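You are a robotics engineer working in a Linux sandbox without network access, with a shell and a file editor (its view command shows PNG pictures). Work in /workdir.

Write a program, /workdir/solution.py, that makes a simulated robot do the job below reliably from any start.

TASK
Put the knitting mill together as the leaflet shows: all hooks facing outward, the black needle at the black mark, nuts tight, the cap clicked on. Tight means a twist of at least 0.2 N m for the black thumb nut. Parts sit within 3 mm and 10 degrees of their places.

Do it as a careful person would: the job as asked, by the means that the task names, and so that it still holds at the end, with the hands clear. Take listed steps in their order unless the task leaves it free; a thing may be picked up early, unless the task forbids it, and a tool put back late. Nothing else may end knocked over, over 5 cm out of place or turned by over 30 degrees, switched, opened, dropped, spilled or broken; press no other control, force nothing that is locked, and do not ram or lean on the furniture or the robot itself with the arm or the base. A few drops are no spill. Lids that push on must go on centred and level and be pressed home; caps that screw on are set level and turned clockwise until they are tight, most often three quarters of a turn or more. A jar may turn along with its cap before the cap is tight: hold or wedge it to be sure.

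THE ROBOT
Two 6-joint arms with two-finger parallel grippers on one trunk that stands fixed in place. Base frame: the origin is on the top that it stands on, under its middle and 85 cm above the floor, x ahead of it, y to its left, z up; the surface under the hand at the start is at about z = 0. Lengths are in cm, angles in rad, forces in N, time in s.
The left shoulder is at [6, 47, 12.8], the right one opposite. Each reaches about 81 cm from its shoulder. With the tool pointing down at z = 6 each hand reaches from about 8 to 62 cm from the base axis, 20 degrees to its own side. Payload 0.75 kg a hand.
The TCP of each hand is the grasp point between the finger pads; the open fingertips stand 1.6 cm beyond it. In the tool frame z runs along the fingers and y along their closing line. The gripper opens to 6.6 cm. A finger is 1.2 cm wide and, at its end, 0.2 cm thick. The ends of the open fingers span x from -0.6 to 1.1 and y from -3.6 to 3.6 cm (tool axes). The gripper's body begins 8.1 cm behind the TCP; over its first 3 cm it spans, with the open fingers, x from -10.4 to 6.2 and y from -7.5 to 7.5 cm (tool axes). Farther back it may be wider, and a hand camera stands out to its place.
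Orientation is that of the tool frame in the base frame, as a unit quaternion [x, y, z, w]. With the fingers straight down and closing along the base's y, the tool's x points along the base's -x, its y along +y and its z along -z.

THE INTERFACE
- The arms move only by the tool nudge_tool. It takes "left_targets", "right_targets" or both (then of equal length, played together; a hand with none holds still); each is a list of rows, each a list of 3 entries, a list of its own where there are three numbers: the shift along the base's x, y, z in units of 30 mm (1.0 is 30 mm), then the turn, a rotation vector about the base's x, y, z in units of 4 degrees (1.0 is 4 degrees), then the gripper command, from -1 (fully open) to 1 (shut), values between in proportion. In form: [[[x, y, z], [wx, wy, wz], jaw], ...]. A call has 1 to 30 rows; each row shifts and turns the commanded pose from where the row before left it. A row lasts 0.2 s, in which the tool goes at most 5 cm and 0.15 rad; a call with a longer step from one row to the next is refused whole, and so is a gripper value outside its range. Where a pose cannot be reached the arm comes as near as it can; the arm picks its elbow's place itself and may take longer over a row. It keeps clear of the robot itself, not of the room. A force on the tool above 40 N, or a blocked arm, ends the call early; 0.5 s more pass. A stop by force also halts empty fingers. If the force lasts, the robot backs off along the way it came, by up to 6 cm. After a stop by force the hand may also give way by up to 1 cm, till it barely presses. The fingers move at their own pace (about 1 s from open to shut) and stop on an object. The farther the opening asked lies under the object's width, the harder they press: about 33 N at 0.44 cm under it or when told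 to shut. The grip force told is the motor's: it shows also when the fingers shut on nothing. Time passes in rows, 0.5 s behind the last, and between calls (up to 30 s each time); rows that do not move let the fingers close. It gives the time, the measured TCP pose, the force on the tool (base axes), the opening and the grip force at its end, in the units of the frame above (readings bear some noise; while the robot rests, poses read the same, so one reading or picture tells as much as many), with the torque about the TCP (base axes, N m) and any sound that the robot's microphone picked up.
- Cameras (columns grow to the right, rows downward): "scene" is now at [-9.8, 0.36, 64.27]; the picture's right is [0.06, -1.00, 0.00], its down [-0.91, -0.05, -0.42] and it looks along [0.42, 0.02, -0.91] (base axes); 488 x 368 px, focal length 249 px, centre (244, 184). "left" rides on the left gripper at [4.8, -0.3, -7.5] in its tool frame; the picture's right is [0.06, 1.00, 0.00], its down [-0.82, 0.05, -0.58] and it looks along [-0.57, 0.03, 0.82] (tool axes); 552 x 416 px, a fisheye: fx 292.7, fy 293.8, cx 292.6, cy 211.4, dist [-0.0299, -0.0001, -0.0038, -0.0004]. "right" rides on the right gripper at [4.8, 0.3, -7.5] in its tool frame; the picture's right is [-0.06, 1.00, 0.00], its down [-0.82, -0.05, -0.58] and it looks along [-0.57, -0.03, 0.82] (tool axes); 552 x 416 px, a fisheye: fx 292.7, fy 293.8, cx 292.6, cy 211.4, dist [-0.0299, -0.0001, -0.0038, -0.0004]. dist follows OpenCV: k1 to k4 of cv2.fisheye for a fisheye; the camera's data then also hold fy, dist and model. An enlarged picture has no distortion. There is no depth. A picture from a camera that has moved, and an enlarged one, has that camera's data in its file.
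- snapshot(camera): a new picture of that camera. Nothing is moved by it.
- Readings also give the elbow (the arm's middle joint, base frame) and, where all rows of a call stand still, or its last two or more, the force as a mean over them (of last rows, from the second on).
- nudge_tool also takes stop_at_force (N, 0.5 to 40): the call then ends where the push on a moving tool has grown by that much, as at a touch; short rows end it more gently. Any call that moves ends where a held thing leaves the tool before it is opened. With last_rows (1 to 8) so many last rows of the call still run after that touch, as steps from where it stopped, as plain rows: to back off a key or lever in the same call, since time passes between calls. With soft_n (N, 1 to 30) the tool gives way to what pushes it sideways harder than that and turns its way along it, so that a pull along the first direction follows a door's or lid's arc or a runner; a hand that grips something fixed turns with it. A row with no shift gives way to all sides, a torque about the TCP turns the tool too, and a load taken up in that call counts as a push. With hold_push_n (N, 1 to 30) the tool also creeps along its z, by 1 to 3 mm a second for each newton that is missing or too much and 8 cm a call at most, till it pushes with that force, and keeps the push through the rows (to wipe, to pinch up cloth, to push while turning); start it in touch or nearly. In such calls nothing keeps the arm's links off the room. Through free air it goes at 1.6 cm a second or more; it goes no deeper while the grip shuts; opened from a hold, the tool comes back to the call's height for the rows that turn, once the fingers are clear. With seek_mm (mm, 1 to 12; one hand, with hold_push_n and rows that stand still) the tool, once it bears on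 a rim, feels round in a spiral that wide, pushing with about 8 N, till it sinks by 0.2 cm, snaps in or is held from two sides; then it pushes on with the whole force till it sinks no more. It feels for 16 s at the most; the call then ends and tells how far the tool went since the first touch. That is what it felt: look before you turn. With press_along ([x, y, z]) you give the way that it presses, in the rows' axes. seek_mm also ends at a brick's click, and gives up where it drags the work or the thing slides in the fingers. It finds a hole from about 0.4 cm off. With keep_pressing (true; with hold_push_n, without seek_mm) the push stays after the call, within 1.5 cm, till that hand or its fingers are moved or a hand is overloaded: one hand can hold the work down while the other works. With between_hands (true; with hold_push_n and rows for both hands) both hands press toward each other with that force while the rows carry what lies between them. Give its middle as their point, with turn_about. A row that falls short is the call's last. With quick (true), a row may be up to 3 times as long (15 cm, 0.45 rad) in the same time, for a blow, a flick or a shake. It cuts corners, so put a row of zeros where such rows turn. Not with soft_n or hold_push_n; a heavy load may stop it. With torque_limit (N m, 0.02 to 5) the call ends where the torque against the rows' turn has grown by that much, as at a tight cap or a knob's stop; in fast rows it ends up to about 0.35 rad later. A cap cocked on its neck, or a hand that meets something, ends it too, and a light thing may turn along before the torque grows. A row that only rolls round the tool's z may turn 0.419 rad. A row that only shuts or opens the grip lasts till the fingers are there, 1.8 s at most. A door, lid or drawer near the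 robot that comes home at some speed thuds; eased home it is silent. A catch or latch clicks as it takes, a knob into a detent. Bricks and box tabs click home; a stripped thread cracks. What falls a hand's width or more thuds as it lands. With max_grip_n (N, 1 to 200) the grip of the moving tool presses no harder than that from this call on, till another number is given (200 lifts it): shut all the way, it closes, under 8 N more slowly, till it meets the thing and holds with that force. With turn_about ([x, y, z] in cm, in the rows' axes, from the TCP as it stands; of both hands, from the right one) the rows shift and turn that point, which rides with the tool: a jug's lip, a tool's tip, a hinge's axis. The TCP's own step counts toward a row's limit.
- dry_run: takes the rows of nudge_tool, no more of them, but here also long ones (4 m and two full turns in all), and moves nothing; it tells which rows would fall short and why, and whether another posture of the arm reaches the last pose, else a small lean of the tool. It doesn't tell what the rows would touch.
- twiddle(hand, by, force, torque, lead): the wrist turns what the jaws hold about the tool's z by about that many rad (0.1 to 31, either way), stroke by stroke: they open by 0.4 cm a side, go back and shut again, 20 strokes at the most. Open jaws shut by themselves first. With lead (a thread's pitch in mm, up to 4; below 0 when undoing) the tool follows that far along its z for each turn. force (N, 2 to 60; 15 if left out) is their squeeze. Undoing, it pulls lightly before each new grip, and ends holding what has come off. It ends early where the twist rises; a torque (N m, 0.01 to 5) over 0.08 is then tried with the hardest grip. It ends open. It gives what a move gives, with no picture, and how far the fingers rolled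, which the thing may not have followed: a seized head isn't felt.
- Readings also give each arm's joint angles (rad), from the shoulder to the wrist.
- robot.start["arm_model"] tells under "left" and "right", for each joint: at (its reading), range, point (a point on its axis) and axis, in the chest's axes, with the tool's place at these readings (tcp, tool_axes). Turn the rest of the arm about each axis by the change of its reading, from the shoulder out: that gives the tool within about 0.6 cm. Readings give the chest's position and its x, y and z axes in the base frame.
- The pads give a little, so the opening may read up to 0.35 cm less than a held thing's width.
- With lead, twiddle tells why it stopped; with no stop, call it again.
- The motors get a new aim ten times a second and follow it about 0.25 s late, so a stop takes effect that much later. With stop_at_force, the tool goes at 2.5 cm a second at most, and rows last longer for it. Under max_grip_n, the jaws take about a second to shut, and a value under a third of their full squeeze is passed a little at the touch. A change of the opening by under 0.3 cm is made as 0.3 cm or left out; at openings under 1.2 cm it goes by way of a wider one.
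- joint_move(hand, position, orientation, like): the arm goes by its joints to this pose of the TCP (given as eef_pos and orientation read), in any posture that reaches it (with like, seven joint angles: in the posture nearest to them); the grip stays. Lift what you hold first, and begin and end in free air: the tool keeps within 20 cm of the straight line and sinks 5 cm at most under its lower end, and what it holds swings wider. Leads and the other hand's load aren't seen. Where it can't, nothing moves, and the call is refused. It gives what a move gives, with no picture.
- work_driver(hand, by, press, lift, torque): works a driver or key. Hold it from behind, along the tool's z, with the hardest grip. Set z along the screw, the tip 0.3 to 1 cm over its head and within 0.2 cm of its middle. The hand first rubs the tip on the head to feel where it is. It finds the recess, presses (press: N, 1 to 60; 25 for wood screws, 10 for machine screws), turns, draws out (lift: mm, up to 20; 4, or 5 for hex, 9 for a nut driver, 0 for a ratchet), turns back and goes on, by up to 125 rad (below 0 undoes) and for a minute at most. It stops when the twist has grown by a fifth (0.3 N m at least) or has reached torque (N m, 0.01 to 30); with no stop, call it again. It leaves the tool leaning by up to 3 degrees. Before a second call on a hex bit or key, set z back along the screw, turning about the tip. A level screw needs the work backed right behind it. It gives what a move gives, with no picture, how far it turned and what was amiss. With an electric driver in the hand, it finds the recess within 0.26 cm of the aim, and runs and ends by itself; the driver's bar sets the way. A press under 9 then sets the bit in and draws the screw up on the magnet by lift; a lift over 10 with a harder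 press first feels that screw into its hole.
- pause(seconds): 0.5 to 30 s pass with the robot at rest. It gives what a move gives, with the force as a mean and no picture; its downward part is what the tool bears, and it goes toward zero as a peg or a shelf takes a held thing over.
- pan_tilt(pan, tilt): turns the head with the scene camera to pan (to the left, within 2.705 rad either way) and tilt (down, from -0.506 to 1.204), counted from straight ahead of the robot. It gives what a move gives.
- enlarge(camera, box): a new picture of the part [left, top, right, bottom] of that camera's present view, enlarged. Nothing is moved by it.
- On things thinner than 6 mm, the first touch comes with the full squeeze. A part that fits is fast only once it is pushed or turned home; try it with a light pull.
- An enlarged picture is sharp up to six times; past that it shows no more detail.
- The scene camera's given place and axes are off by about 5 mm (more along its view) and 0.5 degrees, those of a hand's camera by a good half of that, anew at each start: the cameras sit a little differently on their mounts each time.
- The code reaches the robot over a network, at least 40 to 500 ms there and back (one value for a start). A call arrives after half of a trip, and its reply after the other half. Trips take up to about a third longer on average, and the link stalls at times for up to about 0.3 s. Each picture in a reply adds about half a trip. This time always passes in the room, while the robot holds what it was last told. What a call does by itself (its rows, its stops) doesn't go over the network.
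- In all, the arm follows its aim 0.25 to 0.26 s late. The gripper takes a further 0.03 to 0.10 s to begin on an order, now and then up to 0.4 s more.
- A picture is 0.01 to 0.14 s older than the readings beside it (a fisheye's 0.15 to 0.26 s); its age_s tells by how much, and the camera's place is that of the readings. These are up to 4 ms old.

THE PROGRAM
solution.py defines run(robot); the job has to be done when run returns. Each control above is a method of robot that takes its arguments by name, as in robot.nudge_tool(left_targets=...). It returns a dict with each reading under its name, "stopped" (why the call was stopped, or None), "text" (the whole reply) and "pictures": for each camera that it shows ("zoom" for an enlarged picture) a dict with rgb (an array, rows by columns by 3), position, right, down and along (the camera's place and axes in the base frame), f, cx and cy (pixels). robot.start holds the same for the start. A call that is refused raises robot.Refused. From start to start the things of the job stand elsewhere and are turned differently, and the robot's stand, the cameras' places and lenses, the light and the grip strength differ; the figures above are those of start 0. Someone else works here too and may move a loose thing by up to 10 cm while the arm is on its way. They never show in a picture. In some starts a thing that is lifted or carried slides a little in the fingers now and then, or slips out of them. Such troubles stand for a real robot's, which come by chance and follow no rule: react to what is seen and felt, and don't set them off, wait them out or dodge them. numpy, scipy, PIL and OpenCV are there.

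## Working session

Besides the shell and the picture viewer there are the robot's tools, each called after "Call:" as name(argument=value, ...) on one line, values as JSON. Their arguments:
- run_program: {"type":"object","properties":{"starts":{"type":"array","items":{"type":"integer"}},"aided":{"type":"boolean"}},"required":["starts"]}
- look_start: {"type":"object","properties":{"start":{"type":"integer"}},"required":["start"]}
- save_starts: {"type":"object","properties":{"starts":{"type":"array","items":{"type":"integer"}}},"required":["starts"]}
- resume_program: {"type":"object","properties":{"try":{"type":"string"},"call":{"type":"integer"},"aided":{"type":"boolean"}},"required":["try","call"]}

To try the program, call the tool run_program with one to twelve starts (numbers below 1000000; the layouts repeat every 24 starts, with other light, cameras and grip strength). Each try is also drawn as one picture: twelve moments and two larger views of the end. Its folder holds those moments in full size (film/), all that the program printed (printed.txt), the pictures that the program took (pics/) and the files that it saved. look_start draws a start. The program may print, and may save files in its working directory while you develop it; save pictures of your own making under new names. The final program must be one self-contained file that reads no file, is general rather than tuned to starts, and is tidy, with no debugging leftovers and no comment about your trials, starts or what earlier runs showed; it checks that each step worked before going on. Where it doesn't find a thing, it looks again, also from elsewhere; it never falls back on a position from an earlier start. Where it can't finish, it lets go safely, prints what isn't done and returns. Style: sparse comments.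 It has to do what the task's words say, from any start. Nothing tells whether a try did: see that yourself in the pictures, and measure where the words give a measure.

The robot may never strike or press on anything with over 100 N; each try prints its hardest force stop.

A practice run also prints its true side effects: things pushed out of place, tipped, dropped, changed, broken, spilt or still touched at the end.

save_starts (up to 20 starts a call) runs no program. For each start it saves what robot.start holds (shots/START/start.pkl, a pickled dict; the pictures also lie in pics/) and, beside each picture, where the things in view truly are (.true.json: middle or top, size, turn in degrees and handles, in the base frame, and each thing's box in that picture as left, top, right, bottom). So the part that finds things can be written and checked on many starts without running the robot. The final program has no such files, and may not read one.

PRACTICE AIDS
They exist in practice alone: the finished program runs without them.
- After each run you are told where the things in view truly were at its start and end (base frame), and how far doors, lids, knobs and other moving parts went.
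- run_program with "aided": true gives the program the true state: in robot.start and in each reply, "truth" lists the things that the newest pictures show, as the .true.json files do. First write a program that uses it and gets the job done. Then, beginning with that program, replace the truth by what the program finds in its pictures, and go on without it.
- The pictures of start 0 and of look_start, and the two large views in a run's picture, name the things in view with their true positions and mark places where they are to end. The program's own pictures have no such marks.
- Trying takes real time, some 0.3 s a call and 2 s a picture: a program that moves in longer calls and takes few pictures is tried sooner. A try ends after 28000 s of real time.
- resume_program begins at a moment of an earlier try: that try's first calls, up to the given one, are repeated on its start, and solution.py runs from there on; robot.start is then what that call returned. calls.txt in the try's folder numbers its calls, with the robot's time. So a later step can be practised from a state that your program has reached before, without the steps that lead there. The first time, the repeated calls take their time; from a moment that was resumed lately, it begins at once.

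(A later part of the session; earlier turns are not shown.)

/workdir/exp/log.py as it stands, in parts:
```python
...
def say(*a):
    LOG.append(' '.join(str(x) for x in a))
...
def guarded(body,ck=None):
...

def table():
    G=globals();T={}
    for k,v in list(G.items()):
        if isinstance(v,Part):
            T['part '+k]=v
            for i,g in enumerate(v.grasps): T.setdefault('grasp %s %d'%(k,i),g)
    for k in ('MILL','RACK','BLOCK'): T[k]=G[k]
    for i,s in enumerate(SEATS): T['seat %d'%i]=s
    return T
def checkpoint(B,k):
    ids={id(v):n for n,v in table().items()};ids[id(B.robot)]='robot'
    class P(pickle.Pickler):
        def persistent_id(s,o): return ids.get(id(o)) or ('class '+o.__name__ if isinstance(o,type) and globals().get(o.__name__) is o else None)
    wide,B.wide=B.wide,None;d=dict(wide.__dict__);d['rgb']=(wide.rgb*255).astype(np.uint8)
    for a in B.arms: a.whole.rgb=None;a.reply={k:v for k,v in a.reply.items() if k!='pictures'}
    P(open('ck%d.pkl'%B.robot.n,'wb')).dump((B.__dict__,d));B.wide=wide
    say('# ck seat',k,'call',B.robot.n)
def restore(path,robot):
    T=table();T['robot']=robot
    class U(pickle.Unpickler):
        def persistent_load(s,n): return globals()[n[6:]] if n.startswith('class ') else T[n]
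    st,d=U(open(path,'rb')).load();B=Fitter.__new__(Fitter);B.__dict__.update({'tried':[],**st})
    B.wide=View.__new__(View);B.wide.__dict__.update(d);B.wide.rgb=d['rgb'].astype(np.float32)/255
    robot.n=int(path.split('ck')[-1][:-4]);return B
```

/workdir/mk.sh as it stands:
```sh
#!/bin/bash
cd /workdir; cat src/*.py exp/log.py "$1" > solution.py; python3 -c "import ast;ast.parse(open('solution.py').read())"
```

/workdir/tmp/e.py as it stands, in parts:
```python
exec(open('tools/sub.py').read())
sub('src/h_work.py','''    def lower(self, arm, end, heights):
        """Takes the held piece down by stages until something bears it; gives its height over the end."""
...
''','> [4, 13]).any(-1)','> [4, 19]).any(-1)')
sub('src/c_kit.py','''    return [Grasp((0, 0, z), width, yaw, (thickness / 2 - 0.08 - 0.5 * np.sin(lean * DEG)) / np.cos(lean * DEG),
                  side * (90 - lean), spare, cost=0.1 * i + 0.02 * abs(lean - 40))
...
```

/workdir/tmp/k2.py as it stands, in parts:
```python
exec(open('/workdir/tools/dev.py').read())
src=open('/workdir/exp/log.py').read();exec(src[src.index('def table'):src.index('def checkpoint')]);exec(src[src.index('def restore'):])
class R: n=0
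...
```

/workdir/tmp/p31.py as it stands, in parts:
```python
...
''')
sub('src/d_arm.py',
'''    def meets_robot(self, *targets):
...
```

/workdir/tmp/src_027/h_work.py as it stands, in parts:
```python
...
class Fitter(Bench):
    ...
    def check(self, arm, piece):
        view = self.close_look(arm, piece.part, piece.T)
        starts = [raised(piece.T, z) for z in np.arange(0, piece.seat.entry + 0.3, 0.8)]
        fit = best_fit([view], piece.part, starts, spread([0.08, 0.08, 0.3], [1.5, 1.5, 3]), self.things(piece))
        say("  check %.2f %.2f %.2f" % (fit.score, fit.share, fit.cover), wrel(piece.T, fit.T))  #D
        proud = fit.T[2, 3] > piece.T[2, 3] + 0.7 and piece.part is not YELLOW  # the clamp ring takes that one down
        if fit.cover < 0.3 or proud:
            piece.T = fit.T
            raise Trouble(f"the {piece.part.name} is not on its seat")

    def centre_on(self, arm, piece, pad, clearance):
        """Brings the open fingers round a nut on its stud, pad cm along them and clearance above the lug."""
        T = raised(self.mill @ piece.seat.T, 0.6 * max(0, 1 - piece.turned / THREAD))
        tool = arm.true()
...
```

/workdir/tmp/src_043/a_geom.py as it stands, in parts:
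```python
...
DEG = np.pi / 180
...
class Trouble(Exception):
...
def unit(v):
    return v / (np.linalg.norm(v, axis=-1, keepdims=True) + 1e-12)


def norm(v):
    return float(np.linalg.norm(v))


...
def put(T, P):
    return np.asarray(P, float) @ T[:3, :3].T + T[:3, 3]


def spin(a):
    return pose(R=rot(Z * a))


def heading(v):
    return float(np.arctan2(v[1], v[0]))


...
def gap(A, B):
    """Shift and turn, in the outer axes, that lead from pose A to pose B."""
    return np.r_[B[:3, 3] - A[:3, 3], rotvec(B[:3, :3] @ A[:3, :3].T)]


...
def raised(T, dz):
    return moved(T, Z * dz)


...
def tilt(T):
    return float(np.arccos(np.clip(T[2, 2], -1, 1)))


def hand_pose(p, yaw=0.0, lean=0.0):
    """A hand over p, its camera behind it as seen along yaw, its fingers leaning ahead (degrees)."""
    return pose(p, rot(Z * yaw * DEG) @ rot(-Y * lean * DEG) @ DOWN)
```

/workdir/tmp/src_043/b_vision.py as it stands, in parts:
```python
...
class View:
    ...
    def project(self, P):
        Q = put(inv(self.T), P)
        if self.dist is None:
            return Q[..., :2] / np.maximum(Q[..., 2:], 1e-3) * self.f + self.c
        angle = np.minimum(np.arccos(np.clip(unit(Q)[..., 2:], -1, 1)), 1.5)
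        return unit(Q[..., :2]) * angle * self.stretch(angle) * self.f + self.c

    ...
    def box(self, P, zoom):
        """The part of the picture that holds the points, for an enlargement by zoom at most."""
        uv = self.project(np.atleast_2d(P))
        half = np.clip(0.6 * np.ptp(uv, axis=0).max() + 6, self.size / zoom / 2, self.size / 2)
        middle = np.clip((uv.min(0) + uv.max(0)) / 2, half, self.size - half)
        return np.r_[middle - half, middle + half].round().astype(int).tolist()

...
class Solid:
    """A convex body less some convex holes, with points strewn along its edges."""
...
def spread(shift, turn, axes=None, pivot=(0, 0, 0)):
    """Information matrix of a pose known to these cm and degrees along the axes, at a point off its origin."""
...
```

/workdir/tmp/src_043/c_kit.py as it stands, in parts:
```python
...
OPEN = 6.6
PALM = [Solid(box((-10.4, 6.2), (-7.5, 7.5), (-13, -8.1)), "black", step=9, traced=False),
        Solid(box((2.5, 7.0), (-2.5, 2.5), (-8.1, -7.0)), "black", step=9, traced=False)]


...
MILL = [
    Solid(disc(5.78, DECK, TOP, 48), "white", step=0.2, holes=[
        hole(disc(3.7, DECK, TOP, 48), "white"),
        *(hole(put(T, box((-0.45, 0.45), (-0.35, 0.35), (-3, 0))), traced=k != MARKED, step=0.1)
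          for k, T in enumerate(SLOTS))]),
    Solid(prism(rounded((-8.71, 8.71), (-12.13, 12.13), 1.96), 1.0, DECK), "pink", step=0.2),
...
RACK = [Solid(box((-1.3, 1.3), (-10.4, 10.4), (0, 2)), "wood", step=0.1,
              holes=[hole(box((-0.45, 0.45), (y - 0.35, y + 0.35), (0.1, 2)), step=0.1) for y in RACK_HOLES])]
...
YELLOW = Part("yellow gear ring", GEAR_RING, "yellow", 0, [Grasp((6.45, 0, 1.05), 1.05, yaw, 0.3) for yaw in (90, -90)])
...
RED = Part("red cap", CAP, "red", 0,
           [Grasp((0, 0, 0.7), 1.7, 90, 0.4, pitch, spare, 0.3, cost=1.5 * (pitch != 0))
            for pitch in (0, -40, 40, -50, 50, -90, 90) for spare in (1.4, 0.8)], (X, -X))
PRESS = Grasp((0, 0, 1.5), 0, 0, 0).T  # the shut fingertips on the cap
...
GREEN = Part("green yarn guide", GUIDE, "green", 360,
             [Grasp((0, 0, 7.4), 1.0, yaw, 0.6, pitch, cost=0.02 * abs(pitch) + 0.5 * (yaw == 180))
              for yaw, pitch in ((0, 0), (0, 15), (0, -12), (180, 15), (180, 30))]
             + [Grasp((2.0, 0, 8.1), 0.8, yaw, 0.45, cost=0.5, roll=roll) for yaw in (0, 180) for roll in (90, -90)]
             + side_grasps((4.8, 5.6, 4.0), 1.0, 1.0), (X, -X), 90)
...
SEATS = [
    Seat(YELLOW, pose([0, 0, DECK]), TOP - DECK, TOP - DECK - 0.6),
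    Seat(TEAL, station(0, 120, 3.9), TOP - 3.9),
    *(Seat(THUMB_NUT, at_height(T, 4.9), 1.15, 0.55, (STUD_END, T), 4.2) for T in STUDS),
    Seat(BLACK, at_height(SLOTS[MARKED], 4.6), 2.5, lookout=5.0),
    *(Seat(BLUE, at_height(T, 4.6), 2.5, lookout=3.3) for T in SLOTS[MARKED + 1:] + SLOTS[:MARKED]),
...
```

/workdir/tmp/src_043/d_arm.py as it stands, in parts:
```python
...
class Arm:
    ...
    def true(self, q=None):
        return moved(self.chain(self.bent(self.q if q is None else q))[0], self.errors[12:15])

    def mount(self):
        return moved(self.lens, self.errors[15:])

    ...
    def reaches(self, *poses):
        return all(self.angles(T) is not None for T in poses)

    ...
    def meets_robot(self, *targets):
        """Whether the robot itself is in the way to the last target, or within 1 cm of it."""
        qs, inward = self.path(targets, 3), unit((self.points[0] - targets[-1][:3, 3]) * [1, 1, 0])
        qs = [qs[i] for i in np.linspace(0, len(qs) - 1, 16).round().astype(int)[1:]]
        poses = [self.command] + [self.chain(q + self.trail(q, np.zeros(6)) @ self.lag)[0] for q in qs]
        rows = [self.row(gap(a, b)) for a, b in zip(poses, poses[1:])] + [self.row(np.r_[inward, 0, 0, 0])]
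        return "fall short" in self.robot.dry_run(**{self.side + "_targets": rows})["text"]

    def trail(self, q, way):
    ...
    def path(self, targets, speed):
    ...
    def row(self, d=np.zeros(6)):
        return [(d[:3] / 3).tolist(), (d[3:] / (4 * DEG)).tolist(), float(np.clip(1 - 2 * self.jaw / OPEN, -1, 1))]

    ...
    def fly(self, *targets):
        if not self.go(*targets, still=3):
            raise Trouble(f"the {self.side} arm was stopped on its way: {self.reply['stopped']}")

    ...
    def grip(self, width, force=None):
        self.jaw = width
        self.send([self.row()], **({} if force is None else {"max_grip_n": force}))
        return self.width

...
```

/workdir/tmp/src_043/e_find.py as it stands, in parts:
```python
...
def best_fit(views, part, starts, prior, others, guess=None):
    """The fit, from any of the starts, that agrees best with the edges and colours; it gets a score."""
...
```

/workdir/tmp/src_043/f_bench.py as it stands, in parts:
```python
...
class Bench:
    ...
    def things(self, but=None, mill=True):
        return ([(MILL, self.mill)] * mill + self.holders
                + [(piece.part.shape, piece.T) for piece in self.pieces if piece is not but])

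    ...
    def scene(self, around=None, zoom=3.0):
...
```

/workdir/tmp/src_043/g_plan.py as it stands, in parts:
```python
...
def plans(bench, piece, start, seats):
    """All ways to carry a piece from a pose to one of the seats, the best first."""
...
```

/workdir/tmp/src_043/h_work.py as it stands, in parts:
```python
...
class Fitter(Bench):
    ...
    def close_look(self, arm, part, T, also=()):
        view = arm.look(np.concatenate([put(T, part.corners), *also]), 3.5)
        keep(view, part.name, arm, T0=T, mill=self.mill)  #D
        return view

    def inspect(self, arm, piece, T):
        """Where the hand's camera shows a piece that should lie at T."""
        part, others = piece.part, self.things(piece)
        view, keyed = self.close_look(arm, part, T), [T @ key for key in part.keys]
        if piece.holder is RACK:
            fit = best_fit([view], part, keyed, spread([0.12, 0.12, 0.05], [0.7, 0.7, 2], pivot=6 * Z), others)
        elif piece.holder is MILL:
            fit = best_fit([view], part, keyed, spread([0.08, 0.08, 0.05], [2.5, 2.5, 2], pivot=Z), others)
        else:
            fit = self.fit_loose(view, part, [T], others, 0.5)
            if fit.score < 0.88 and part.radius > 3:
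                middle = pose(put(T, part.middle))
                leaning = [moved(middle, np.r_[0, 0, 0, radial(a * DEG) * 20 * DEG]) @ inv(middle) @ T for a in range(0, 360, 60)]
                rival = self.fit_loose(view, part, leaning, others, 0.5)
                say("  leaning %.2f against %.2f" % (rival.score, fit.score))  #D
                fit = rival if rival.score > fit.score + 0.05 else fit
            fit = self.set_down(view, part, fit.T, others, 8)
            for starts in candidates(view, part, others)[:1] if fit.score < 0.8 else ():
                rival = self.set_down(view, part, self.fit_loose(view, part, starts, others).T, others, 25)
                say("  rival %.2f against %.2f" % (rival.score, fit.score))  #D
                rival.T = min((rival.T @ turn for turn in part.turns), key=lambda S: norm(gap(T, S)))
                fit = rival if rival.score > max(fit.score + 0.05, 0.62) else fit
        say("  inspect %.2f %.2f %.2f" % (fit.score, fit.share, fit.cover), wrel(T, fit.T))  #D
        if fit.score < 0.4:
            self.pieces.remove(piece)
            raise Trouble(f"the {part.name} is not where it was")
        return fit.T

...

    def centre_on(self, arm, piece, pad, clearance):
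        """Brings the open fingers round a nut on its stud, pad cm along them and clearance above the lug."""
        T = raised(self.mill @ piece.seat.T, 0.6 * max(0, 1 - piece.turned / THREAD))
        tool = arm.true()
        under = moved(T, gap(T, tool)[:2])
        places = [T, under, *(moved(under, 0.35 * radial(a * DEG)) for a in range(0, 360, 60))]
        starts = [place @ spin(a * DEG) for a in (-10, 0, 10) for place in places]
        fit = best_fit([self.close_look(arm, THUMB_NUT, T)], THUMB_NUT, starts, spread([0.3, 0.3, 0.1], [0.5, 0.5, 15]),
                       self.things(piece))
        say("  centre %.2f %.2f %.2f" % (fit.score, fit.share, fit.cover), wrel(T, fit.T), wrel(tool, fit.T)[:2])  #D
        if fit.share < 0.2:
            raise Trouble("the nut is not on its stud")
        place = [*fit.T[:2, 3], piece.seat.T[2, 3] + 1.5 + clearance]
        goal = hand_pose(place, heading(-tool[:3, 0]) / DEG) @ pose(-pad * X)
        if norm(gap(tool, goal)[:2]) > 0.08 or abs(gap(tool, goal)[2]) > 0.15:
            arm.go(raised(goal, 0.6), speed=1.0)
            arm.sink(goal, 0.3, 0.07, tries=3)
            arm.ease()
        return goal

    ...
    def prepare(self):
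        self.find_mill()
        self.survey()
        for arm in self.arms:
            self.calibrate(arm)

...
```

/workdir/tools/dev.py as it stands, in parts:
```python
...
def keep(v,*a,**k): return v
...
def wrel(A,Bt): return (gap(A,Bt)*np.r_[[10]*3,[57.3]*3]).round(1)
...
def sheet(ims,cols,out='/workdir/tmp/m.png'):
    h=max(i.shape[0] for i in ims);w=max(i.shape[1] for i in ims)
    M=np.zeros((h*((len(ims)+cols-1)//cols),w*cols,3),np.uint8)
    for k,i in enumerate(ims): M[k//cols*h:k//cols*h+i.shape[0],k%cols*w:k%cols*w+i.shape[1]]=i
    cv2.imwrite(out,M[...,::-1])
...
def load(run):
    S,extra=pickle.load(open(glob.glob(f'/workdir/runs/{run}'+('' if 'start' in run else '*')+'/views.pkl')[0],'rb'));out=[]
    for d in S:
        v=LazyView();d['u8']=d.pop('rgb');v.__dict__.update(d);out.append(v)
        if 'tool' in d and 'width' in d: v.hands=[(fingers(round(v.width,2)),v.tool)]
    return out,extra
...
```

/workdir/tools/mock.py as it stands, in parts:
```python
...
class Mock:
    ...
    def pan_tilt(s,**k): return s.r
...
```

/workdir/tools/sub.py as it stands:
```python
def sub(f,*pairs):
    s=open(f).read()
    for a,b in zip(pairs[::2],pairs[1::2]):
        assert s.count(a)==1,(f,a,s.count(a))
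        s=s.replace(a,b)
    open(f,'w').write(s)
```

```bash
cd /workdir && ls runs/043_start37/film; cat > tmp/c1.py <<'P'
exec(open('/workdir/tools/dev.py').read())
src=open('/workdir/exp/log.py').read();exec(src[src.index('def table'):src.index('def checkpoint')]);exec(src[src.index('def restore'):])
class R: n=0
B=restore('runs/043_start37/ck801.pkl',R());pc=[p for p in B.pieces if p.part is RED][0]
def show(P):
    for p in P:
        T=p.start@p.grasp.T;print(p.arm.side,'%.1f'%p.cost,'yaw %d lean %d open %.1f'%(heading(-T[:3,0])/DEG,180-tilt(T)/DEG,p.grasp.opening),'z',T[:3,2].round(2),'palm min x %.1f'%put(T,PALM[0].corners)[:,0].min(),'nearest %.1f'%np.linalg.norm(put(T,PALM[0].edges[:,0])[:,:2],axis=1).min())
show(plans(B,pc,pc.T,[SEATS[17]]))
P
python3 tmp/c1.py; awk '/^== 17 /{f=1} /^== 18 /{f=0} f' runs/043_start39/log.txt | grep -E '^==|^!!|spot red|inspect|meets' | cut -c1-400 | uniq -c
```

```text
00_0s.png
01_39s.png
02_118s.png
03_188s.png
04_302s.png
05_460s.png
06_690s.png
07_814s.png
08_1006s.png
09_1241s.png
10_1383s.png
11_1462s.png
right 2.9 yaw 169 lean 40 open 3.1 z [ 0.64 -0.11 -0.76] palm min x -6.6 nearest 3.1
right 2.9 yaw 149 lean 40 open 3.1 z [ 0.56 -0.32 -0.76] palm min x -7.0 nearest 1.8
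right 2.9 yaw -50 lean 40 open 3.1 z [ 0.42 -0.49 -0.77] palm min x -2.8 nearest 1.5
right 2.9 yaw -30 lean 40 open 3.1 z [ 0.56 -0.32 -0.76] palm min x -3.9 nearest 1.6
right 2.9 yaw -10 lean 40 open 3.1 z [ 0.64 -0.11 -0.76] palm min x -3.0 nearest 1.8
right 2.9 yaw -170 lean 40 open 3.1 z [ 0.64  0.11 -0.76] palm min x -6.6 nearest 3.2
right 3.2 yaw 169 lean 40 open 2.5 z [ 0.64 -0.11 -0.76] palm min x -6.6 nearest 3.1
right 3.2 yaw 149 lean 40 open 2.5 z [ 0.56 -0.32 -0.76] palm min x -7.0 nearest 1.8
right 3.2 yaw -50 lean 40 open 2.5 z [ 0.42 -0.49 -0.77] palm min x -2.8 nearest 1.5
right 3.2 yaw -30 lean 40 open 2.5 z [ 0.56 -0.32 -0.76] palm min x -3.9 nearest 1.6
right 3.2 yaw -10 lean 40 open 2.5 z [ 0.64 -0.11 -0.76] palm min x -3.0 nearest 1.8
right 3.2 yaw -170 lean 40 open 2.5 z [ 0.64  0.11 -0.76] palm min x -6.6 nearest 3.2
right 3.4 yaw -30 lean 50 open 3.1 z [ 0.67 -0.38 -0.64] palm min x -4.7 nearest 2.4
right 3.4 yaw -10 lean 50 open 3.1 z [ 0.76 -0.13 -0.64] palm min x -4.0 nearest 1.7
right 3.5 yaw 9 lean 50 open 3.1 z [ 0.76  0.13 -0.64] palm min x -4.0 nearest 2.0
right 3.7 yaw -30 lean 50 open 2.5 z [ 0.67 -0.38 -0.64] palm min x -4.7 nearest 2.4
right 3.7 yaw -10 lean 50 open 2.5 z [ 0.76 -0.13 -0.64] palm min x -4.0 nearest 1.7
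right 3.7 yaw 9 lean 50 open 2.5 z [ 0.76  0.13 -0.64] palm min x -4.0 nearest 2.0
left 4.7 yaw 29 lean 50 open 3.1 z [ 0.67  0.38 -0.64] palm min x -4.7 nearest 2.0
left 4.8 yaw 9 lean 50 open 3.1 z [ 0.76  0.13 -0.64] palm min x -4.0 nearest 2.0
left 4.9 yaw -10 lean 50 open 3.1 z [ 0.76 -0.13 -0.64] palm min x -4.0 nearest 1.7
left 5.0 yaw 50 lean 40 open 3.1 z [ 0.42  0.49 -0.76] palm min x -2.8 nearest 1.4
left 5.0 yaw 29 lean 40 open 3.1 z [ 0.56  0.32 -0.76] palm min x -3.9 nearest 1.9
left 5.0 yaw 29 lean 50 open 2.5 z [ 0.67  0.38 -0.64] palm min x -4.7 nearest 2.0
left 5.1 yaw 9 lean 40 open 3.1 z [ 0.64  0.11 -0.76] palm min x -3.0 nearest 2.2
left 5.1 yaw 9 lean 50 open 2.5 z [ 0.76  0.13 -0.64] palm min x -4.0 nearest 2.0
left 5.1 yaw -150 lean 40 open 3.1 z [ 0.56  0.32 -0.76] palm min x -7.0 nearest 2.0
left 5.2 yaw -10 lean 50 open 2.5 z [ 0.76 -0.13 -0.64] palm min x -4.0 nearest 1.7
left 5.2 yaw -170 lean 40 open 3.1 z [ 0.64  0.11 -0.76] palm min x -6.6 nearest 3.2
left 5.2 yaw 169 lean 40 open 3.1 z [ 0.64 -0.11 -0.76] palm min x -6.6 nearest 3.1
left 5.3 yaw 50 lean 40 open 2.5 z [ 0.42  0.49 -0.76] palm min x -2.8 nearest 1.4
left 5.3 yaw 29 lean 40 open 2.5 z [ 0.56  0.32 -0.76] palm min x -3.9 nearest 1.9
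left 5.4 yaw 9 lean 40 open 2.5 z [ 0.64  0.11 -0.76] palm min x -3.0 nearest 2.2
left 5.4 yaw -150 lean 40 open 2.5 z [ 0.56  0.32 -0.76] palm min x -7.0 nearest 2.0
left 5.5 yaw -170 lean 40 open 2.5 z [ 0.64  0.11 -0.76] palm min x -6.6 nearest 3.2
left 5.5 yaw 169 lean 40 open 2.5 z [ 0.64 -0.11 -0.76] palm min x -6.6 nearest 3.1
      1 == 17 red cap right cost 0.05 t 1204.7 call 629  yaw/lean [(90, 2), (79, 0)]
      1   inspect 0.00 0.00 0.00 [0. 0. 0. 0. 0. 0.]
      1 !! the red cap is not where it was t 1216.9 call 632 [[], []]
      1   spot red cap 0.92 [12.   -2.49  1.46]
      1 == 17 red cap right cost 2.16 t 1227.5 call 645  yaw/lean [(170, 0), (79, 0)]
      1   inspect 0.70 0.40 0.81 [-1.1  0.4  0.7  0.   0.2 -0. ]
      1 !! the right hand met something on its way down t 1252.5 call 650 [[], ['right hand out of reach, approached as far as the arm can: row 1 (row 1: the arm would mee']]
      1   spot red cap 0.92 [12.   -2.49  1.46]
     16   meets robot
      1 == 17 red cap right cost 3.37 t 1266.9 call 680  yaw/lean [(-170, 0), (79, 0)]
      1   inspect 0.72 0.44 0.81 [-1.   0.5  0.9 -0.1  0.2  0. ]
```

View /workdir/runs/043_start37/film.png

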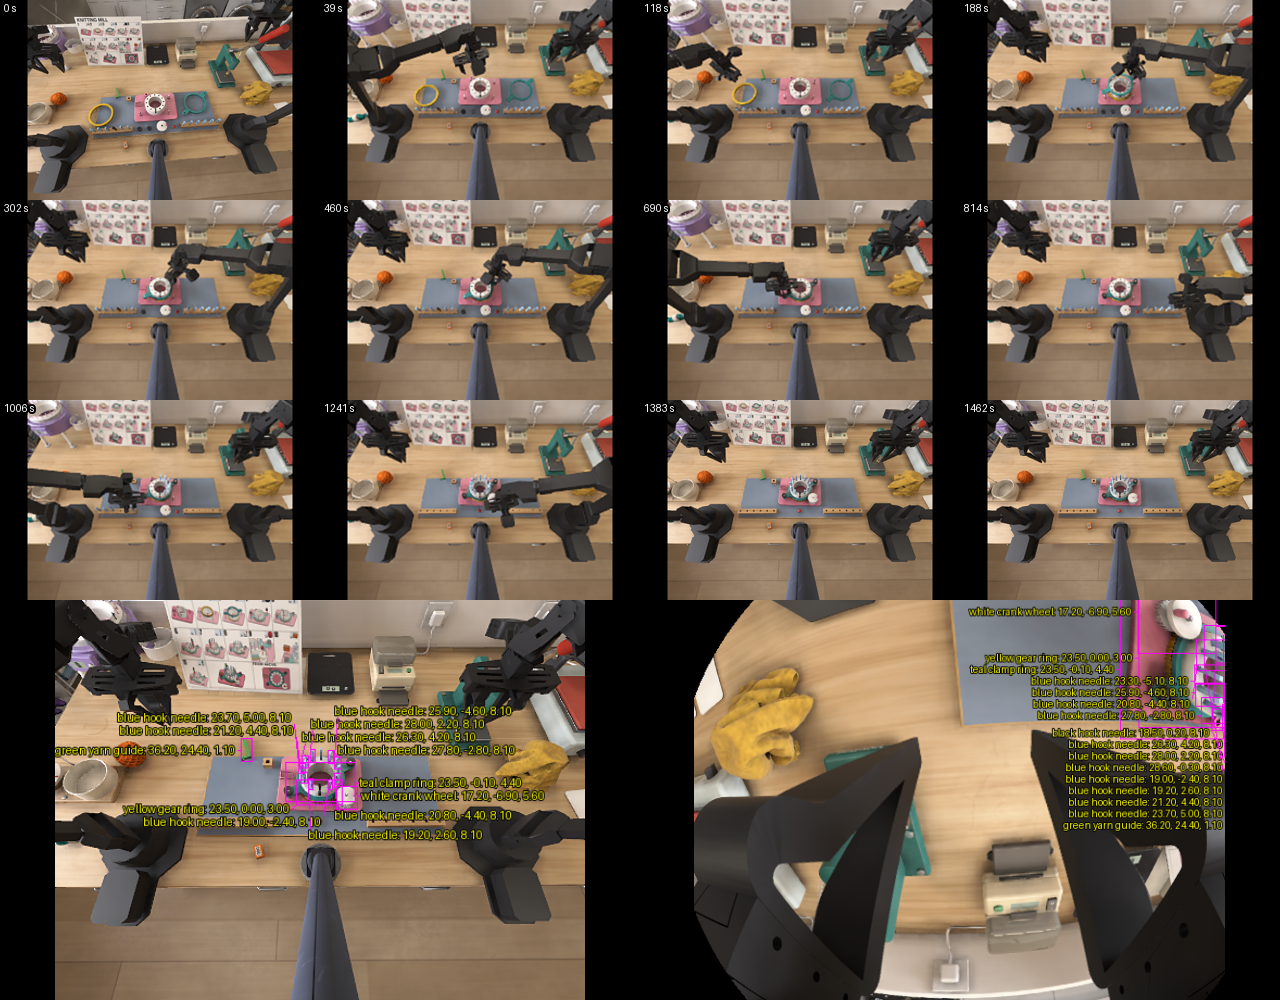

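```bash
cd /workdir && cat > exp/e36.py <<'P'
def body(B,robot):
    B.prepare()
    arm=B.arms[1];B.parked.discard(arm)
    robot.pan_tilt(pan=0,tilt=1.15)
    poses=[hand_pose([24,-8,20],yaw,lean) for yaw,lean in ((0,0),(45,0),(90,0),(135,0),(178,0),(90,45),(90,80),(135,60))]
    poses+=[hand_pose([20,-6,30],y,l) for y,l in ((135,100),(150,120),(120,125))]
    poses+=[hand_pose([20,-6,30],y,l)@spin(np.pi/2) for y,l in ((90,80),(135,100))]
    for k,T in enumerate(poses):
        try:
            if not arm.reaches(T): say('no',k);continue
            arm.fly(T)
        except Trouble as e: say(k,e);continue
        for w in (OPEN,2.5)[:1+(k in(0,2,8,9))]:
            arm.grip(w)
            v=B.scene(put(arm.true(),PALM[0].corners)[[0,7]].mean(0),2.0)
            keep(v,'hand %d'%k,arm,tool=arm.true())
            B.arms[0].whole.T=B.arms[0].true()@B.arms[0].mount()
        arm.grip(OPEN)
run=guarded(body)
P
./mk.sh exp/e36.py
```

```text
(no output)
```

Call:
run_program(starts=[37])

```text
start 37: the program ran to its end; ended at 174 s after 110 calls; force stops 0; side effects: none; picture: runs/044_start37/film.png
truly, at the start (base frame, cm): yellow gear ring middle [21.2, 31.2, 1.6], turned -9.0 degrees; teal clamp ring middle [24.8, -24.0, 1.4], turned -50.0 degrees; black hook needle middle [11.0, 21.4, 4.5], turned -180.0 degrees; blue hook needle middle [11.0, 17.8, 4.5], turned -180.0 degrees; blue hook needle middle [11.0, 14.2, 4.5], turned -180.0 degrees; blue hook needle middle [11.0, -14.2, 4.5], turned -180.0 degrees; blue hook needle middle [11.0, -17.8, 4.5], turned -180.0 degrees; blue hook needle middle [11.0, -21.4, 4.5], turned -180.0 degrees; blue hook needle middle [11.0, -25.0, 4.5], turned -180.0 degrees; blue hook needle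 middle [11.0, -28.6, 4.5], turned -180.0 degrees; blue hook needle middle [11.0, -32.2, 4.5], turned -180.0 degrees; blue hook needle middle [11.0, 32.2, 4.5], turned -180.0 degrees; blue hook needle middle [11.0, 28.6, 4.5], turned -180.0 degrees; blue hook needle middle [11.0, 25.0, 4.5], turned -180.0 degrees; white crank wheel middle [10.9, -2.8, 4.2], turned -90.0 degrees; green yarn guide middle [36.1, 24.4, 1.1], turned -69.0 degrees
truly, at the end (base frame, cm): yellow gear ring middle [21.2, 31.2, 1.6], turned -9.0 degrees; teal clamp ring middle [24.8, -24.0, 1.4], turned -50.0 degrees; black hook needle middle [11.0, 21.4, 4.5], turned -180.0 degrees; blue hook needle middle [11.0, 17.8, 4.5], turned -180.0 degrees; blue hook needle middle [11.0, 14.2, 4.5], turned -180.0 degrees; blue hook needle middle [11.0, -14.2, 4.5], turned -180.0 degrees; blue hook needle middle [11.0, -17.8, 4.5], turned -180.0 degrees; blue hook needle middle [11.0, -21.4, 4.5], turned -180.0 degrees; blue hook needle middle [11.0, -25.0, 4.5], turned -180.0 degrees; blue hook needle middle [11.0, -28.6, 4.5], turned -180.0 degrees; blue hook needle middle [11.0, -32.2, 4.5], turned -180.0 degrees; blue hook needle middle [11.0, 32.2, 4.5], turned -180.0 degrees; blue hook needle middle [11.0, 28.6, 4.5], turned -180.0 degrees; blue hook needle middle [11.0, 25.0, 4.5], turned -180.0 degrees; white crank wheel middle [10.9, -2.8, 4.2], turned -90.0 degrees; green yarn guide middle [36.1, 24.4, 1.1], turned -69.0 degrees
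```

```bash
cd /workdir && grep -vE 'mill|spot|scene|calib' runs/044_start37/log.txt | tail -30 | cut -c1-120; cat > tmp/h1.py <<'P'
exec(open('/workdir/tools/dev.py').read())
A,_=load('044_start37')
H=[v for v in A if v.tag.startswith('hand')]
def boxwire(im,v,corners,col):
    c=put(v.tool,corners)
    for i in range(8):
        for b in (1,2,4):
            if not i&b:
                a,e=v.project(c[i]),v.project(c[i|b]);cv2.line(im,tuple(a.round().astype(int)),tuple(e.round().astype(int)),col,1,cv2.LINE_AA)
ims=[]
for v in H:
    im=((v.rgb**0.55)*255).astype(np.uint8).copy();boxwire(im,v,PALM[0].corners,(255,255,0));cv2.putText(im,v.tag+' w%.1f'%v.width,(4,16),0,.55,(255,0,0),2);ims.append(im)
print(len(ims),ims[0].shape)
sheet(ims[:9],3);sheet(ims[9:],3,'/workdir/tmp/m2.png')
P
python3 tmp/h1.py
```

```text
  rack 0.48 [ 11.45 -23.34] uuuuuu
  rack 0.51 [11.23 22.98] uuauuu
yellow gear ring [211.9 311.1   9.   -0.3  -0.5  -0.2]
teal clamp ring [ 249.5 -240.4    8.5   -0.4   -0.2  130.1]
white crank wheel [108.8 -27.9   8.8   0.3  -0.1 -89.6]
red cap [111.5 -94.    9.   -0.1  -0.3  -0.2]
orange row counter [ 35.4 161.4  -0.2   0.9  -0.8  16.2]
green yarn guide [405.5 248.7  10.2 -54.1 -83.   83.7]
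black thumb nut [111.   91.4   9.    0.    0.    1.5]
black thumb nut [111.1  39.5   9.   -0.2  -0.   -0. ]
  gain [1.   1.   0.98] [0.96 1.   0.99]
  gain [0.97 1.   0.98] [0.96 1.   0.99]
   [27 hand 0]
   [29 hand 0]
   [31 hand 1]
   [33 hand 2]
   [35 hand 2]
   [37 hand 3]
   [39 hand 4]
   [41 hand 5]
   [43 hand 6]
   [45 hand 7]
   [47 hand 8]
   [49 hand 8]
   [51 hand 9]
   [53 hand 9]
   [55 hand 10]
   [57 hand 11]
   [59 hand 12]
17 (368, 488, 3)
```

View /workdir/tmp/m.png

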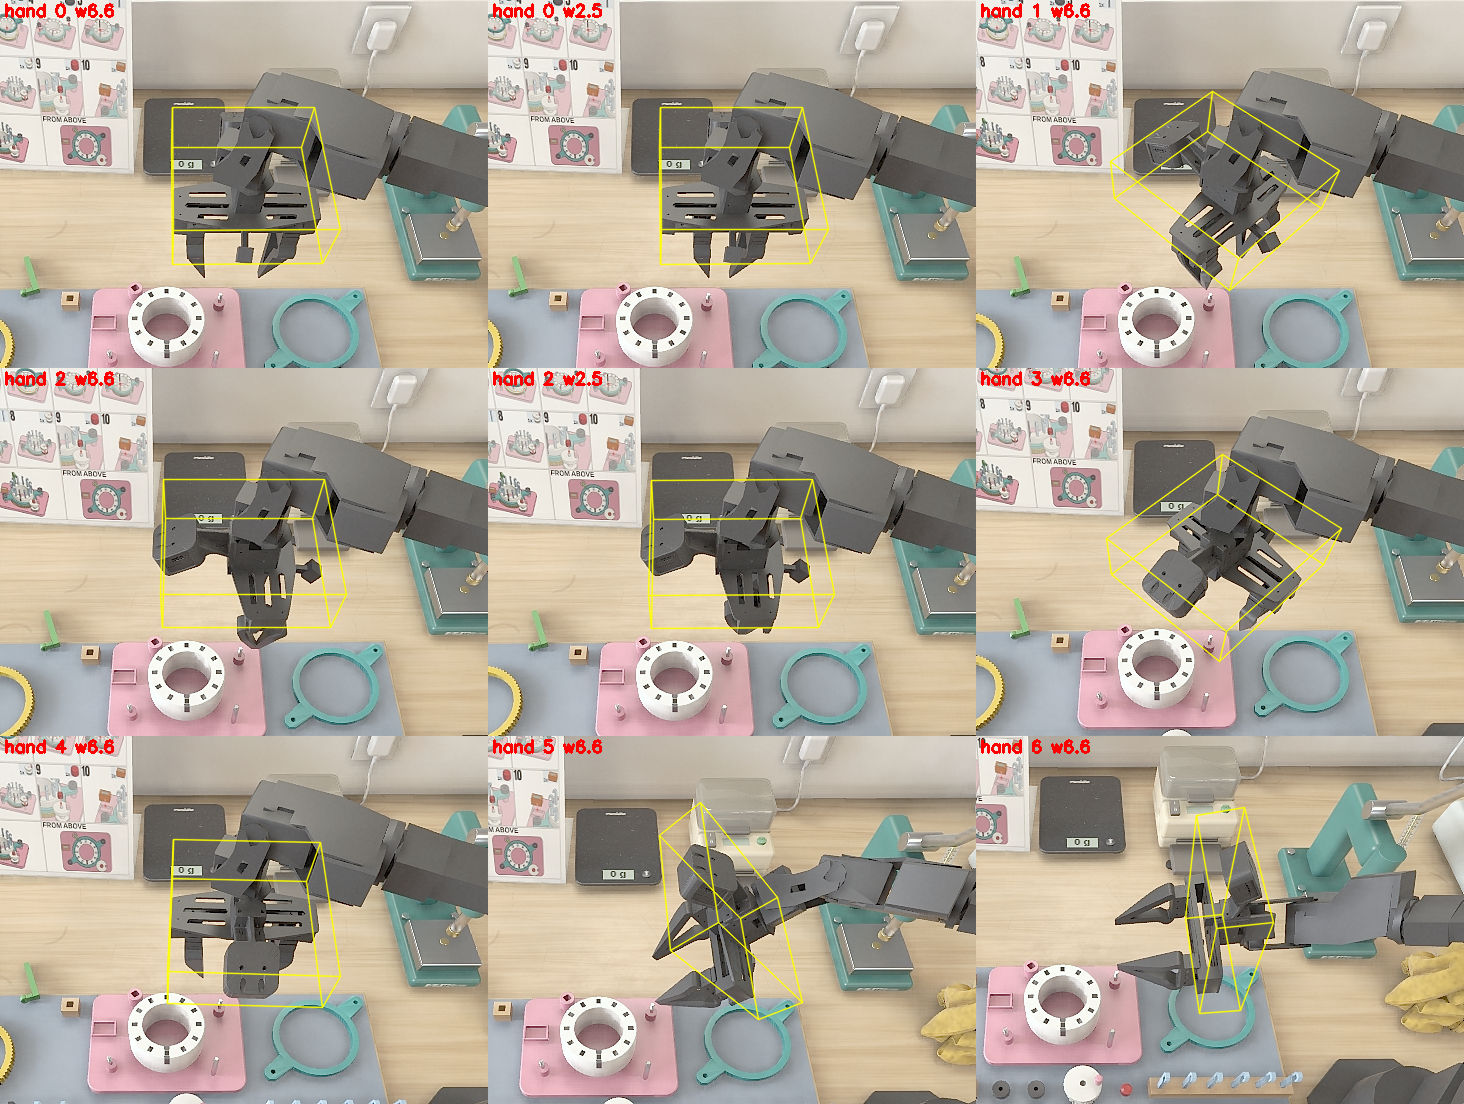

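```bash
cd /workdir && cat > tmp/h2.py <<'P'
exec(open('/workdir/tools/dev.py').read())
A,_=load('044_start37')
H=[v for v in A if v.tag.startswith('hand')]
BOX=eval(sys.argv[1]);idx=eval(sys.argv[2])
def boxwire(im,v,corners,col,s,o):
    c=put(v.tool,corners)
    for i in range(8):
        for b in (1,2,4):
            if not i&b:
                a,e=((v.project(c[k])+.5)*s-.5-o for k in (i,i|b));cv2.line(im,tuple(a.round().astype(int)),tuple(e.round().astype(int)),col,1,cv2.LINE_AA)
ims=[]
for k in idx:
    v=H[k];s=2.0
    im=cv2.resize(((v.rgb**0.5)*255).astype(np.uint8),None,fx=s,fy=s,interpolation=cv2.INTER_CUBIC)
    o=(v.project(put(v.tool,[-2,0,-8]))*s-240).round().astype(int).clip(0)
    im=im[o[1]:o[1]+480,o[0]:o[0]+480].copy()
    for b,col in zip(BOX,((255,255,0),(255,0,0),(0,255,0),(0,255,255),(255,0,255))): boxwire(im,v,box(*b),col,s,o)
    cv2.putText(im,v.tag+' w%.1f'%v.width,(4,16),0,.55,(255,0,0),2);ims.append(im)
sheet(ims,3)
P
python3 tmp/h2.py "[((-3.2,3.7),(-7.5,7.5),(-10.5,-8.1)),((-10.4,0),(-2.5,2.5),(-15,-8.1)),((0,7),(-1.5,1.5),(-9.5,-7))]" "[0,3,6,8,10,12,14,15,16]"
```

```text
(no output)
```

View /workdir/tmp/m.png

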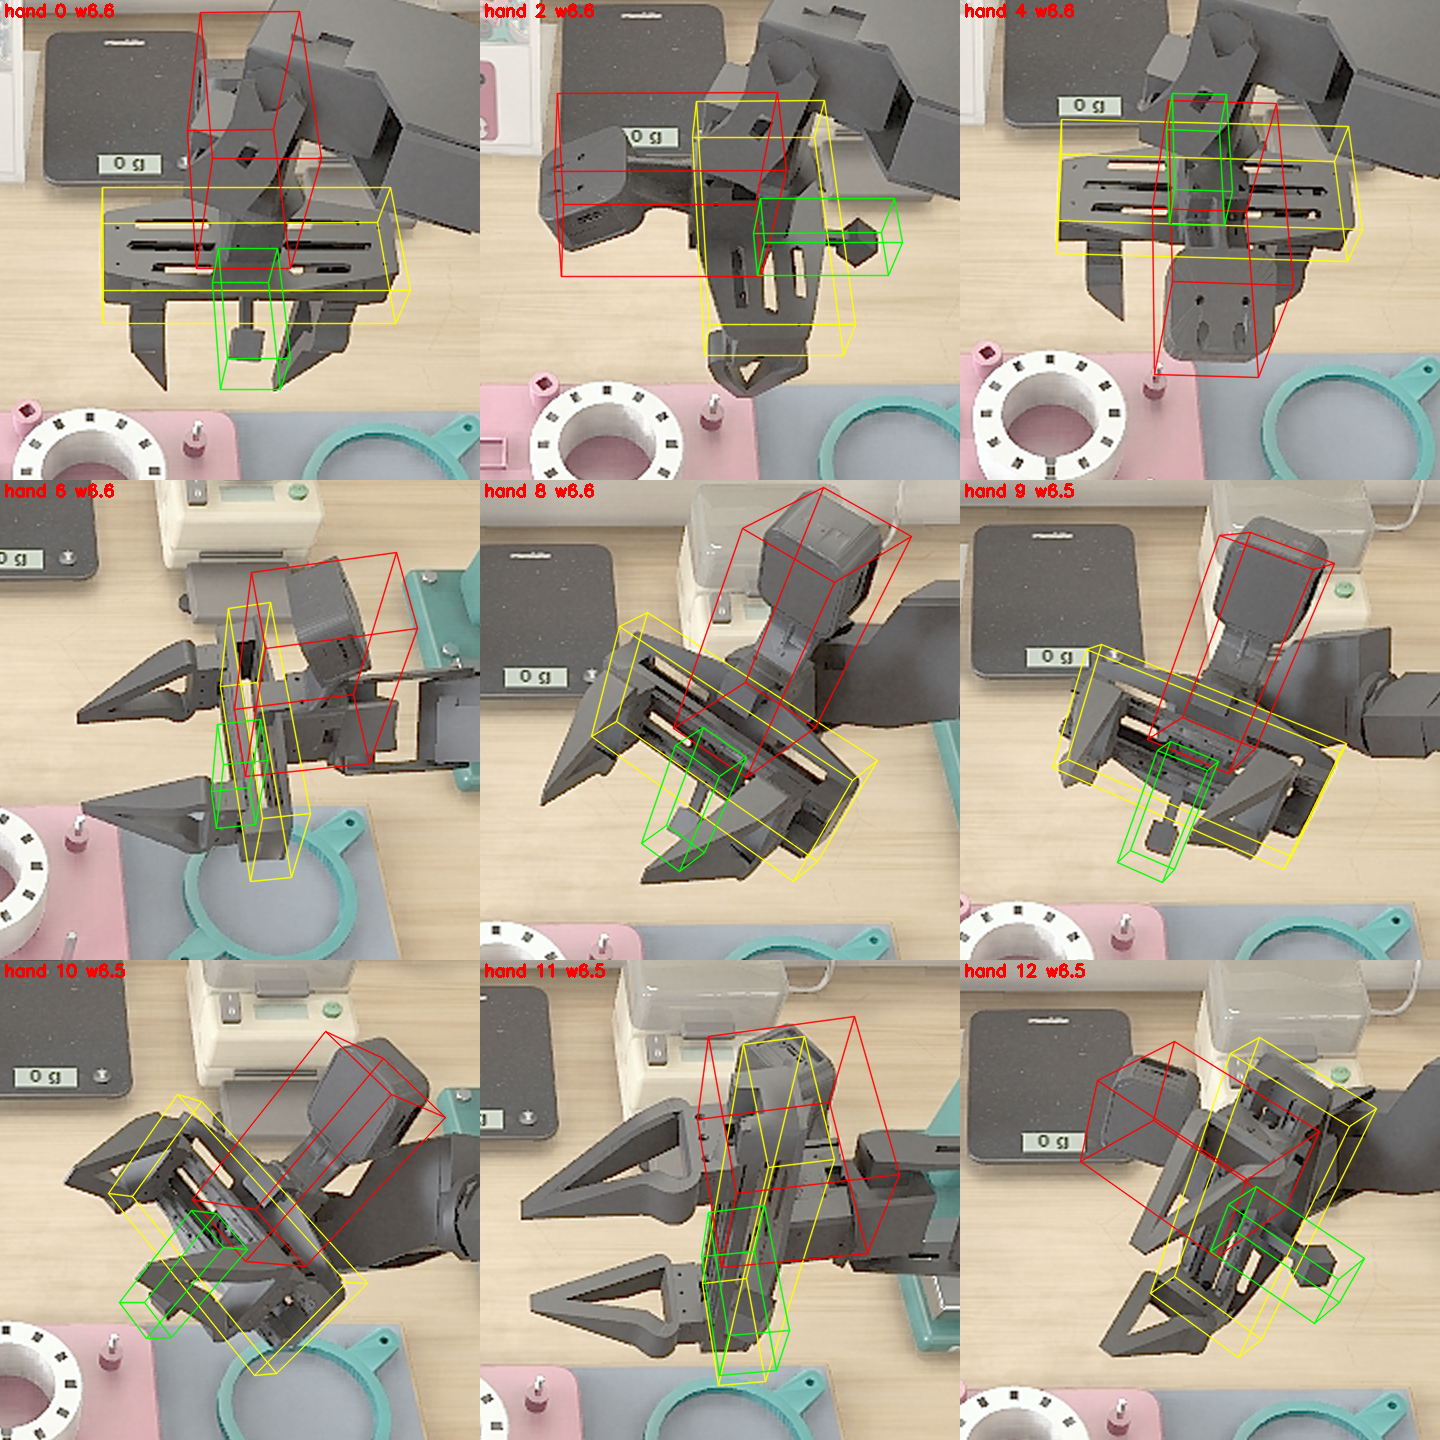

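```bash
cd /workdir && python3 - <<'P'
exec(open('tools/sub.py').read())
sub('src/c_kit.py',
'''PALM = [Solid(box((-10.4, 6.2), (-7.5, 7.5), (-13, -8.1)), "black", step=9, traced=False),
        Solid(box((2.5, 7.0), (-2.5, 2.5), (-8.1, -7.0)), "black", step=9, traced=False)]
''',
'''PALM = [Solid(corners, "black", step=9, traced=False) for corners in (  # rail, bracket and camera
    box((-3.7, 4.1), (-7.9, 7.9), (-13, -7.7)), box((-11.2, 4.1), (-3.3, 3.3), (-17, -8.1)),
    box((2.5, 7.0), (-2.0, 2.0), (-10.5, -7.0)))]
''',
'for pitch in (0, -40, 40, -50, 50, -90, 90) for spare','for pitch in (0, -20, 20, -40, 40, -50, 50, -90, 90) for spare')
sub('src/d_arm.py',
'''        """Whether the robot itself is in the way to the last target, or within 1 cm of it."""
        qs, inward = self.path(targets, 3), unit((self.points[0] - targets[-1][:3, 3]) * [1, 1, 0])
''',
'''        """Whether the robot's shoulder or post is in the way to the last target, or close to it."""
        qs = self.path(targets, 3)
        shoulder, post = (unit((p - targets[-1][:3, 3]) * [1, 1, 0]) for p in (self.points[0], 0))
''',
'''        rows = [self.row(gap(a, b)) for a, b in zip(poses, poses[1:])] + [self.row(np.r_[inward, 0, 0, 0])]
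''',
'''        rows = [self.row(gap(a, b)) for a, b in zip(poses, poses[1:])]
        rows += [self.row(np.r_[shift, 0, 0, 0]) for shift in (shoulder, 0.6 * post - shoulder)]
''')
sub('src/h_work.py',
'''    def inspect(self, arm, piece, T):
        """Where the hand's camera shows a piece that should lie at T."""
        part, others = piece.part, self.things(piece)
        view, keyed = self.close_look(arm, part, T), [T @ key for key in part.keys]
        if piece.holder is RACK:
            fit = best_fit([view], part, keyed, spread([0.12, 0.12, 0.05], [0.7, 0.7, 2], pivot=6 * Z), others)
        elif piece.holder is MILL:
            fit = best_fit([view], part, keyed, spread([0.08, 0.08, 0.05], [2.5, 2.5, 2], pivot=Z), others)
''',
'''    def standing(self, view, piece, starts, prior):
        """Fits a piece in its hole, turned if it clearly is; on the mill a needle's hook is too faint to tell."""
        part, others = piece.part, self.things(piece)
        fit = best_fit([view], part, starts, prior, others)
        keys = part.keys[1:] if part is GREEN or piece.holder is RACK else []
        rivals = [best_fit([view], part, [fit.T @ key], prior, others) for key in keys]
        say("   margin", [round(float(fit.score - r.score), 2) for r in rivals])  #D
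        return max([fit] + rivals, key=lambda rival: rival.score + 0.05 * (rival is fit))

    def inspect(self, arm, piece, T):
        """Where the hand's camera shows a piece that should lie at T."""
        part, others = piece.part, self.things(piece)
        view = self.close_look(arm, part, T)
        if piece.holder is RACK:
            fit = self.standing(view, piece, [T], spread([0.12, 0.12, 0.05], [0.7, 0.7, 2], pivot=6 * Z))
        elif piece.holder is MILL:
            fit = self.standing(view, piece, [T], spread([0.08, 0.08, 0.05], [2.5, 2.5, 2], pivot=Z))
''')
s=open('src/h_work.py').read()
a=s.index('        part, others = piece.part, self.things(piece)\n        view, prior = self.close_look');b=s.index('    def centre_on')
s=s[:a]+'''        view = self.close_look(arm, piece.part, piece.T)
        starts = [raised(piece.T, z) for z in np.arange(0, piece.seat.entry + 0.3, 0.8)]
        fit = self.standing(view, piece, starts, spread([0.08, 0.08, 0.3], [1.5, 1.5, 3]))
        say("  check %.2f %.2f %.2f" % (fit.score, fit.share, fit.cover), wrel(piece.T, fit.T))  #D
        off = gap(piece.T, fit.T)
        proud = off[2] > slack and piece.part is not YELLOW  # the clamp ring takes that one down
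        if fit.cover < 0.3 or proud or abs(off[5]) > 45 * DEG:
            piece.T, piece.sits = fit.T, False
            raise Trouble(f"the {piece.part.name} is not on its seat")
        return fit.T

'''+s[b:]
open('src/h_work.py','w').write(s)
P
grep -n "PALM" src/*.py; python3 tmp/c1.py | head -24
```

```text
src/c_kit.py:34:PALM = [Solid(corners, "black", step=9, traced=False) for corners in (  # rail, bracket and camera
src/f_bench.py:66:        body = np.concatenate([s.corners for s in fingers(OPEN) + PALM] + [load] * (load is not None))
src/g_plan.py:20:    solids = fingers(round(opening, 1)) + PALM
src/g_plan.py:35:    palm = put(tool, np.concatenate([s.corners for s in PALM]))
right 0.5 yaw 149 lean 0 open 3.1 z [ 0.  0. -1.] palm min x 4.2 nearest 6.3
right 0.6 yaw -150 lean 0 open 3.1 z [ 0.  0. -1.] palm min x 4.2 nearest 6.4
right 0.8 yaw 149 lean 0 open 2.5 z [ 0.  0. -1.] palm min x 4.2 nearest 6.3
right 0.9 yaw -150 lean 0 open 2.5 z [ 0.  0. -1.] palm min x 4.2 nearest 6.4
left 1.0 yaw -150 lean 0 open 3.1 z [ 0.  0. -1.] palm min x 4.2 nearest 6.4
left 1.2 yaw 149 lean 0 open 3.1 z [ 0.  0. -1.] palm min x 4.2 nearest 6.3
left 1.3 yaw -150 lean 0 open 2.5 z [ 0.  0. -1.] palm min x 4.2 nearest 6.4
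left 1.5 yaw 149 lean 0 open 2.5 z [ 0.  0. -1.] palm min x 4.2 nearest 6.3
right 2.1 yaw 50 lean 20 open 3.1 z [ 0.22  0.26 -0.94] palm min x 0.2 nearest 0.9
right 2.2 yaw 29 lean 20 open 3.1 z [ 0.3   0.17 -0.94] palm min x 0.4 nearest 2.5
right 2.2 yaw 9 lean 20 open 3.1 z [ 0.34  0.06 -0.94] palm min x 2.0 nearest 3.7
right 2.4 yaw 50 lean 20 open 2.5 z [ 0.22  0.26 -0.94] palm min x 0.2 nearest 0.9
right 2.4 yaw 129 lean 20 open 3.1 z [ 0.22 -0.26 -0.94] palm min x 0.1 nearest 1.2
right 2.5 yaw 29 lean 20 open 2.5 z [ 0.3   0.17 -0.94] palm min x 0.4 nearest 2.5
right 2.5 yaw 149 lean 20 open 3.1 z [ 0.3  -0.17 -0.94] palm min x 0.2 nearest 2.5
right 2.5 yaw 9 lean 20 open 2.5 z [ 0.34  0.06 -0.94] palm min x 2.0 nearest 3.7
right 2.6 yaw 169 lean 20 open 3.1 z [ 0.34 -0.06 -0.94] palm min x 1.8 nearest 3.3
right 2.7 yaw 129 lean 20 open 2.5 z [ 0.22 -0.26 -0.94] palm min x 0.1 nearest 1.2
right 2.7 yaw 129 lean 40 open 3.1 z [ 0.42 -0.49 -0.77] palm min x -2.2 nearest 2.0
right 2.8 yaw 149 lean 20 open 2.5 z [ 0.3  -0.17 -0.94] palm min x 0.2 nearest 2.5
right 2.8 yaw 149 lean 40 open 3.1 z [ 0.56 -0.32 -0.76] palm min x -2.8 nearest 2.0
right 2.9 yaw 169 lean 20 open 2.5 z [ 0.34 -0.06 -0.94] palm min x 1.8 nearest 3.3
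right 2.9 yaw -50 lean 40 open 3.1 z [ 0.42 -0.49 -0.77] palm min x -2.1 nearest 2.0
right 2.9 yaw -30 lean 40 open 3.1 z [ 0.56 -0.32 -0.76] palm min x -2.7 nearest 1.9
```

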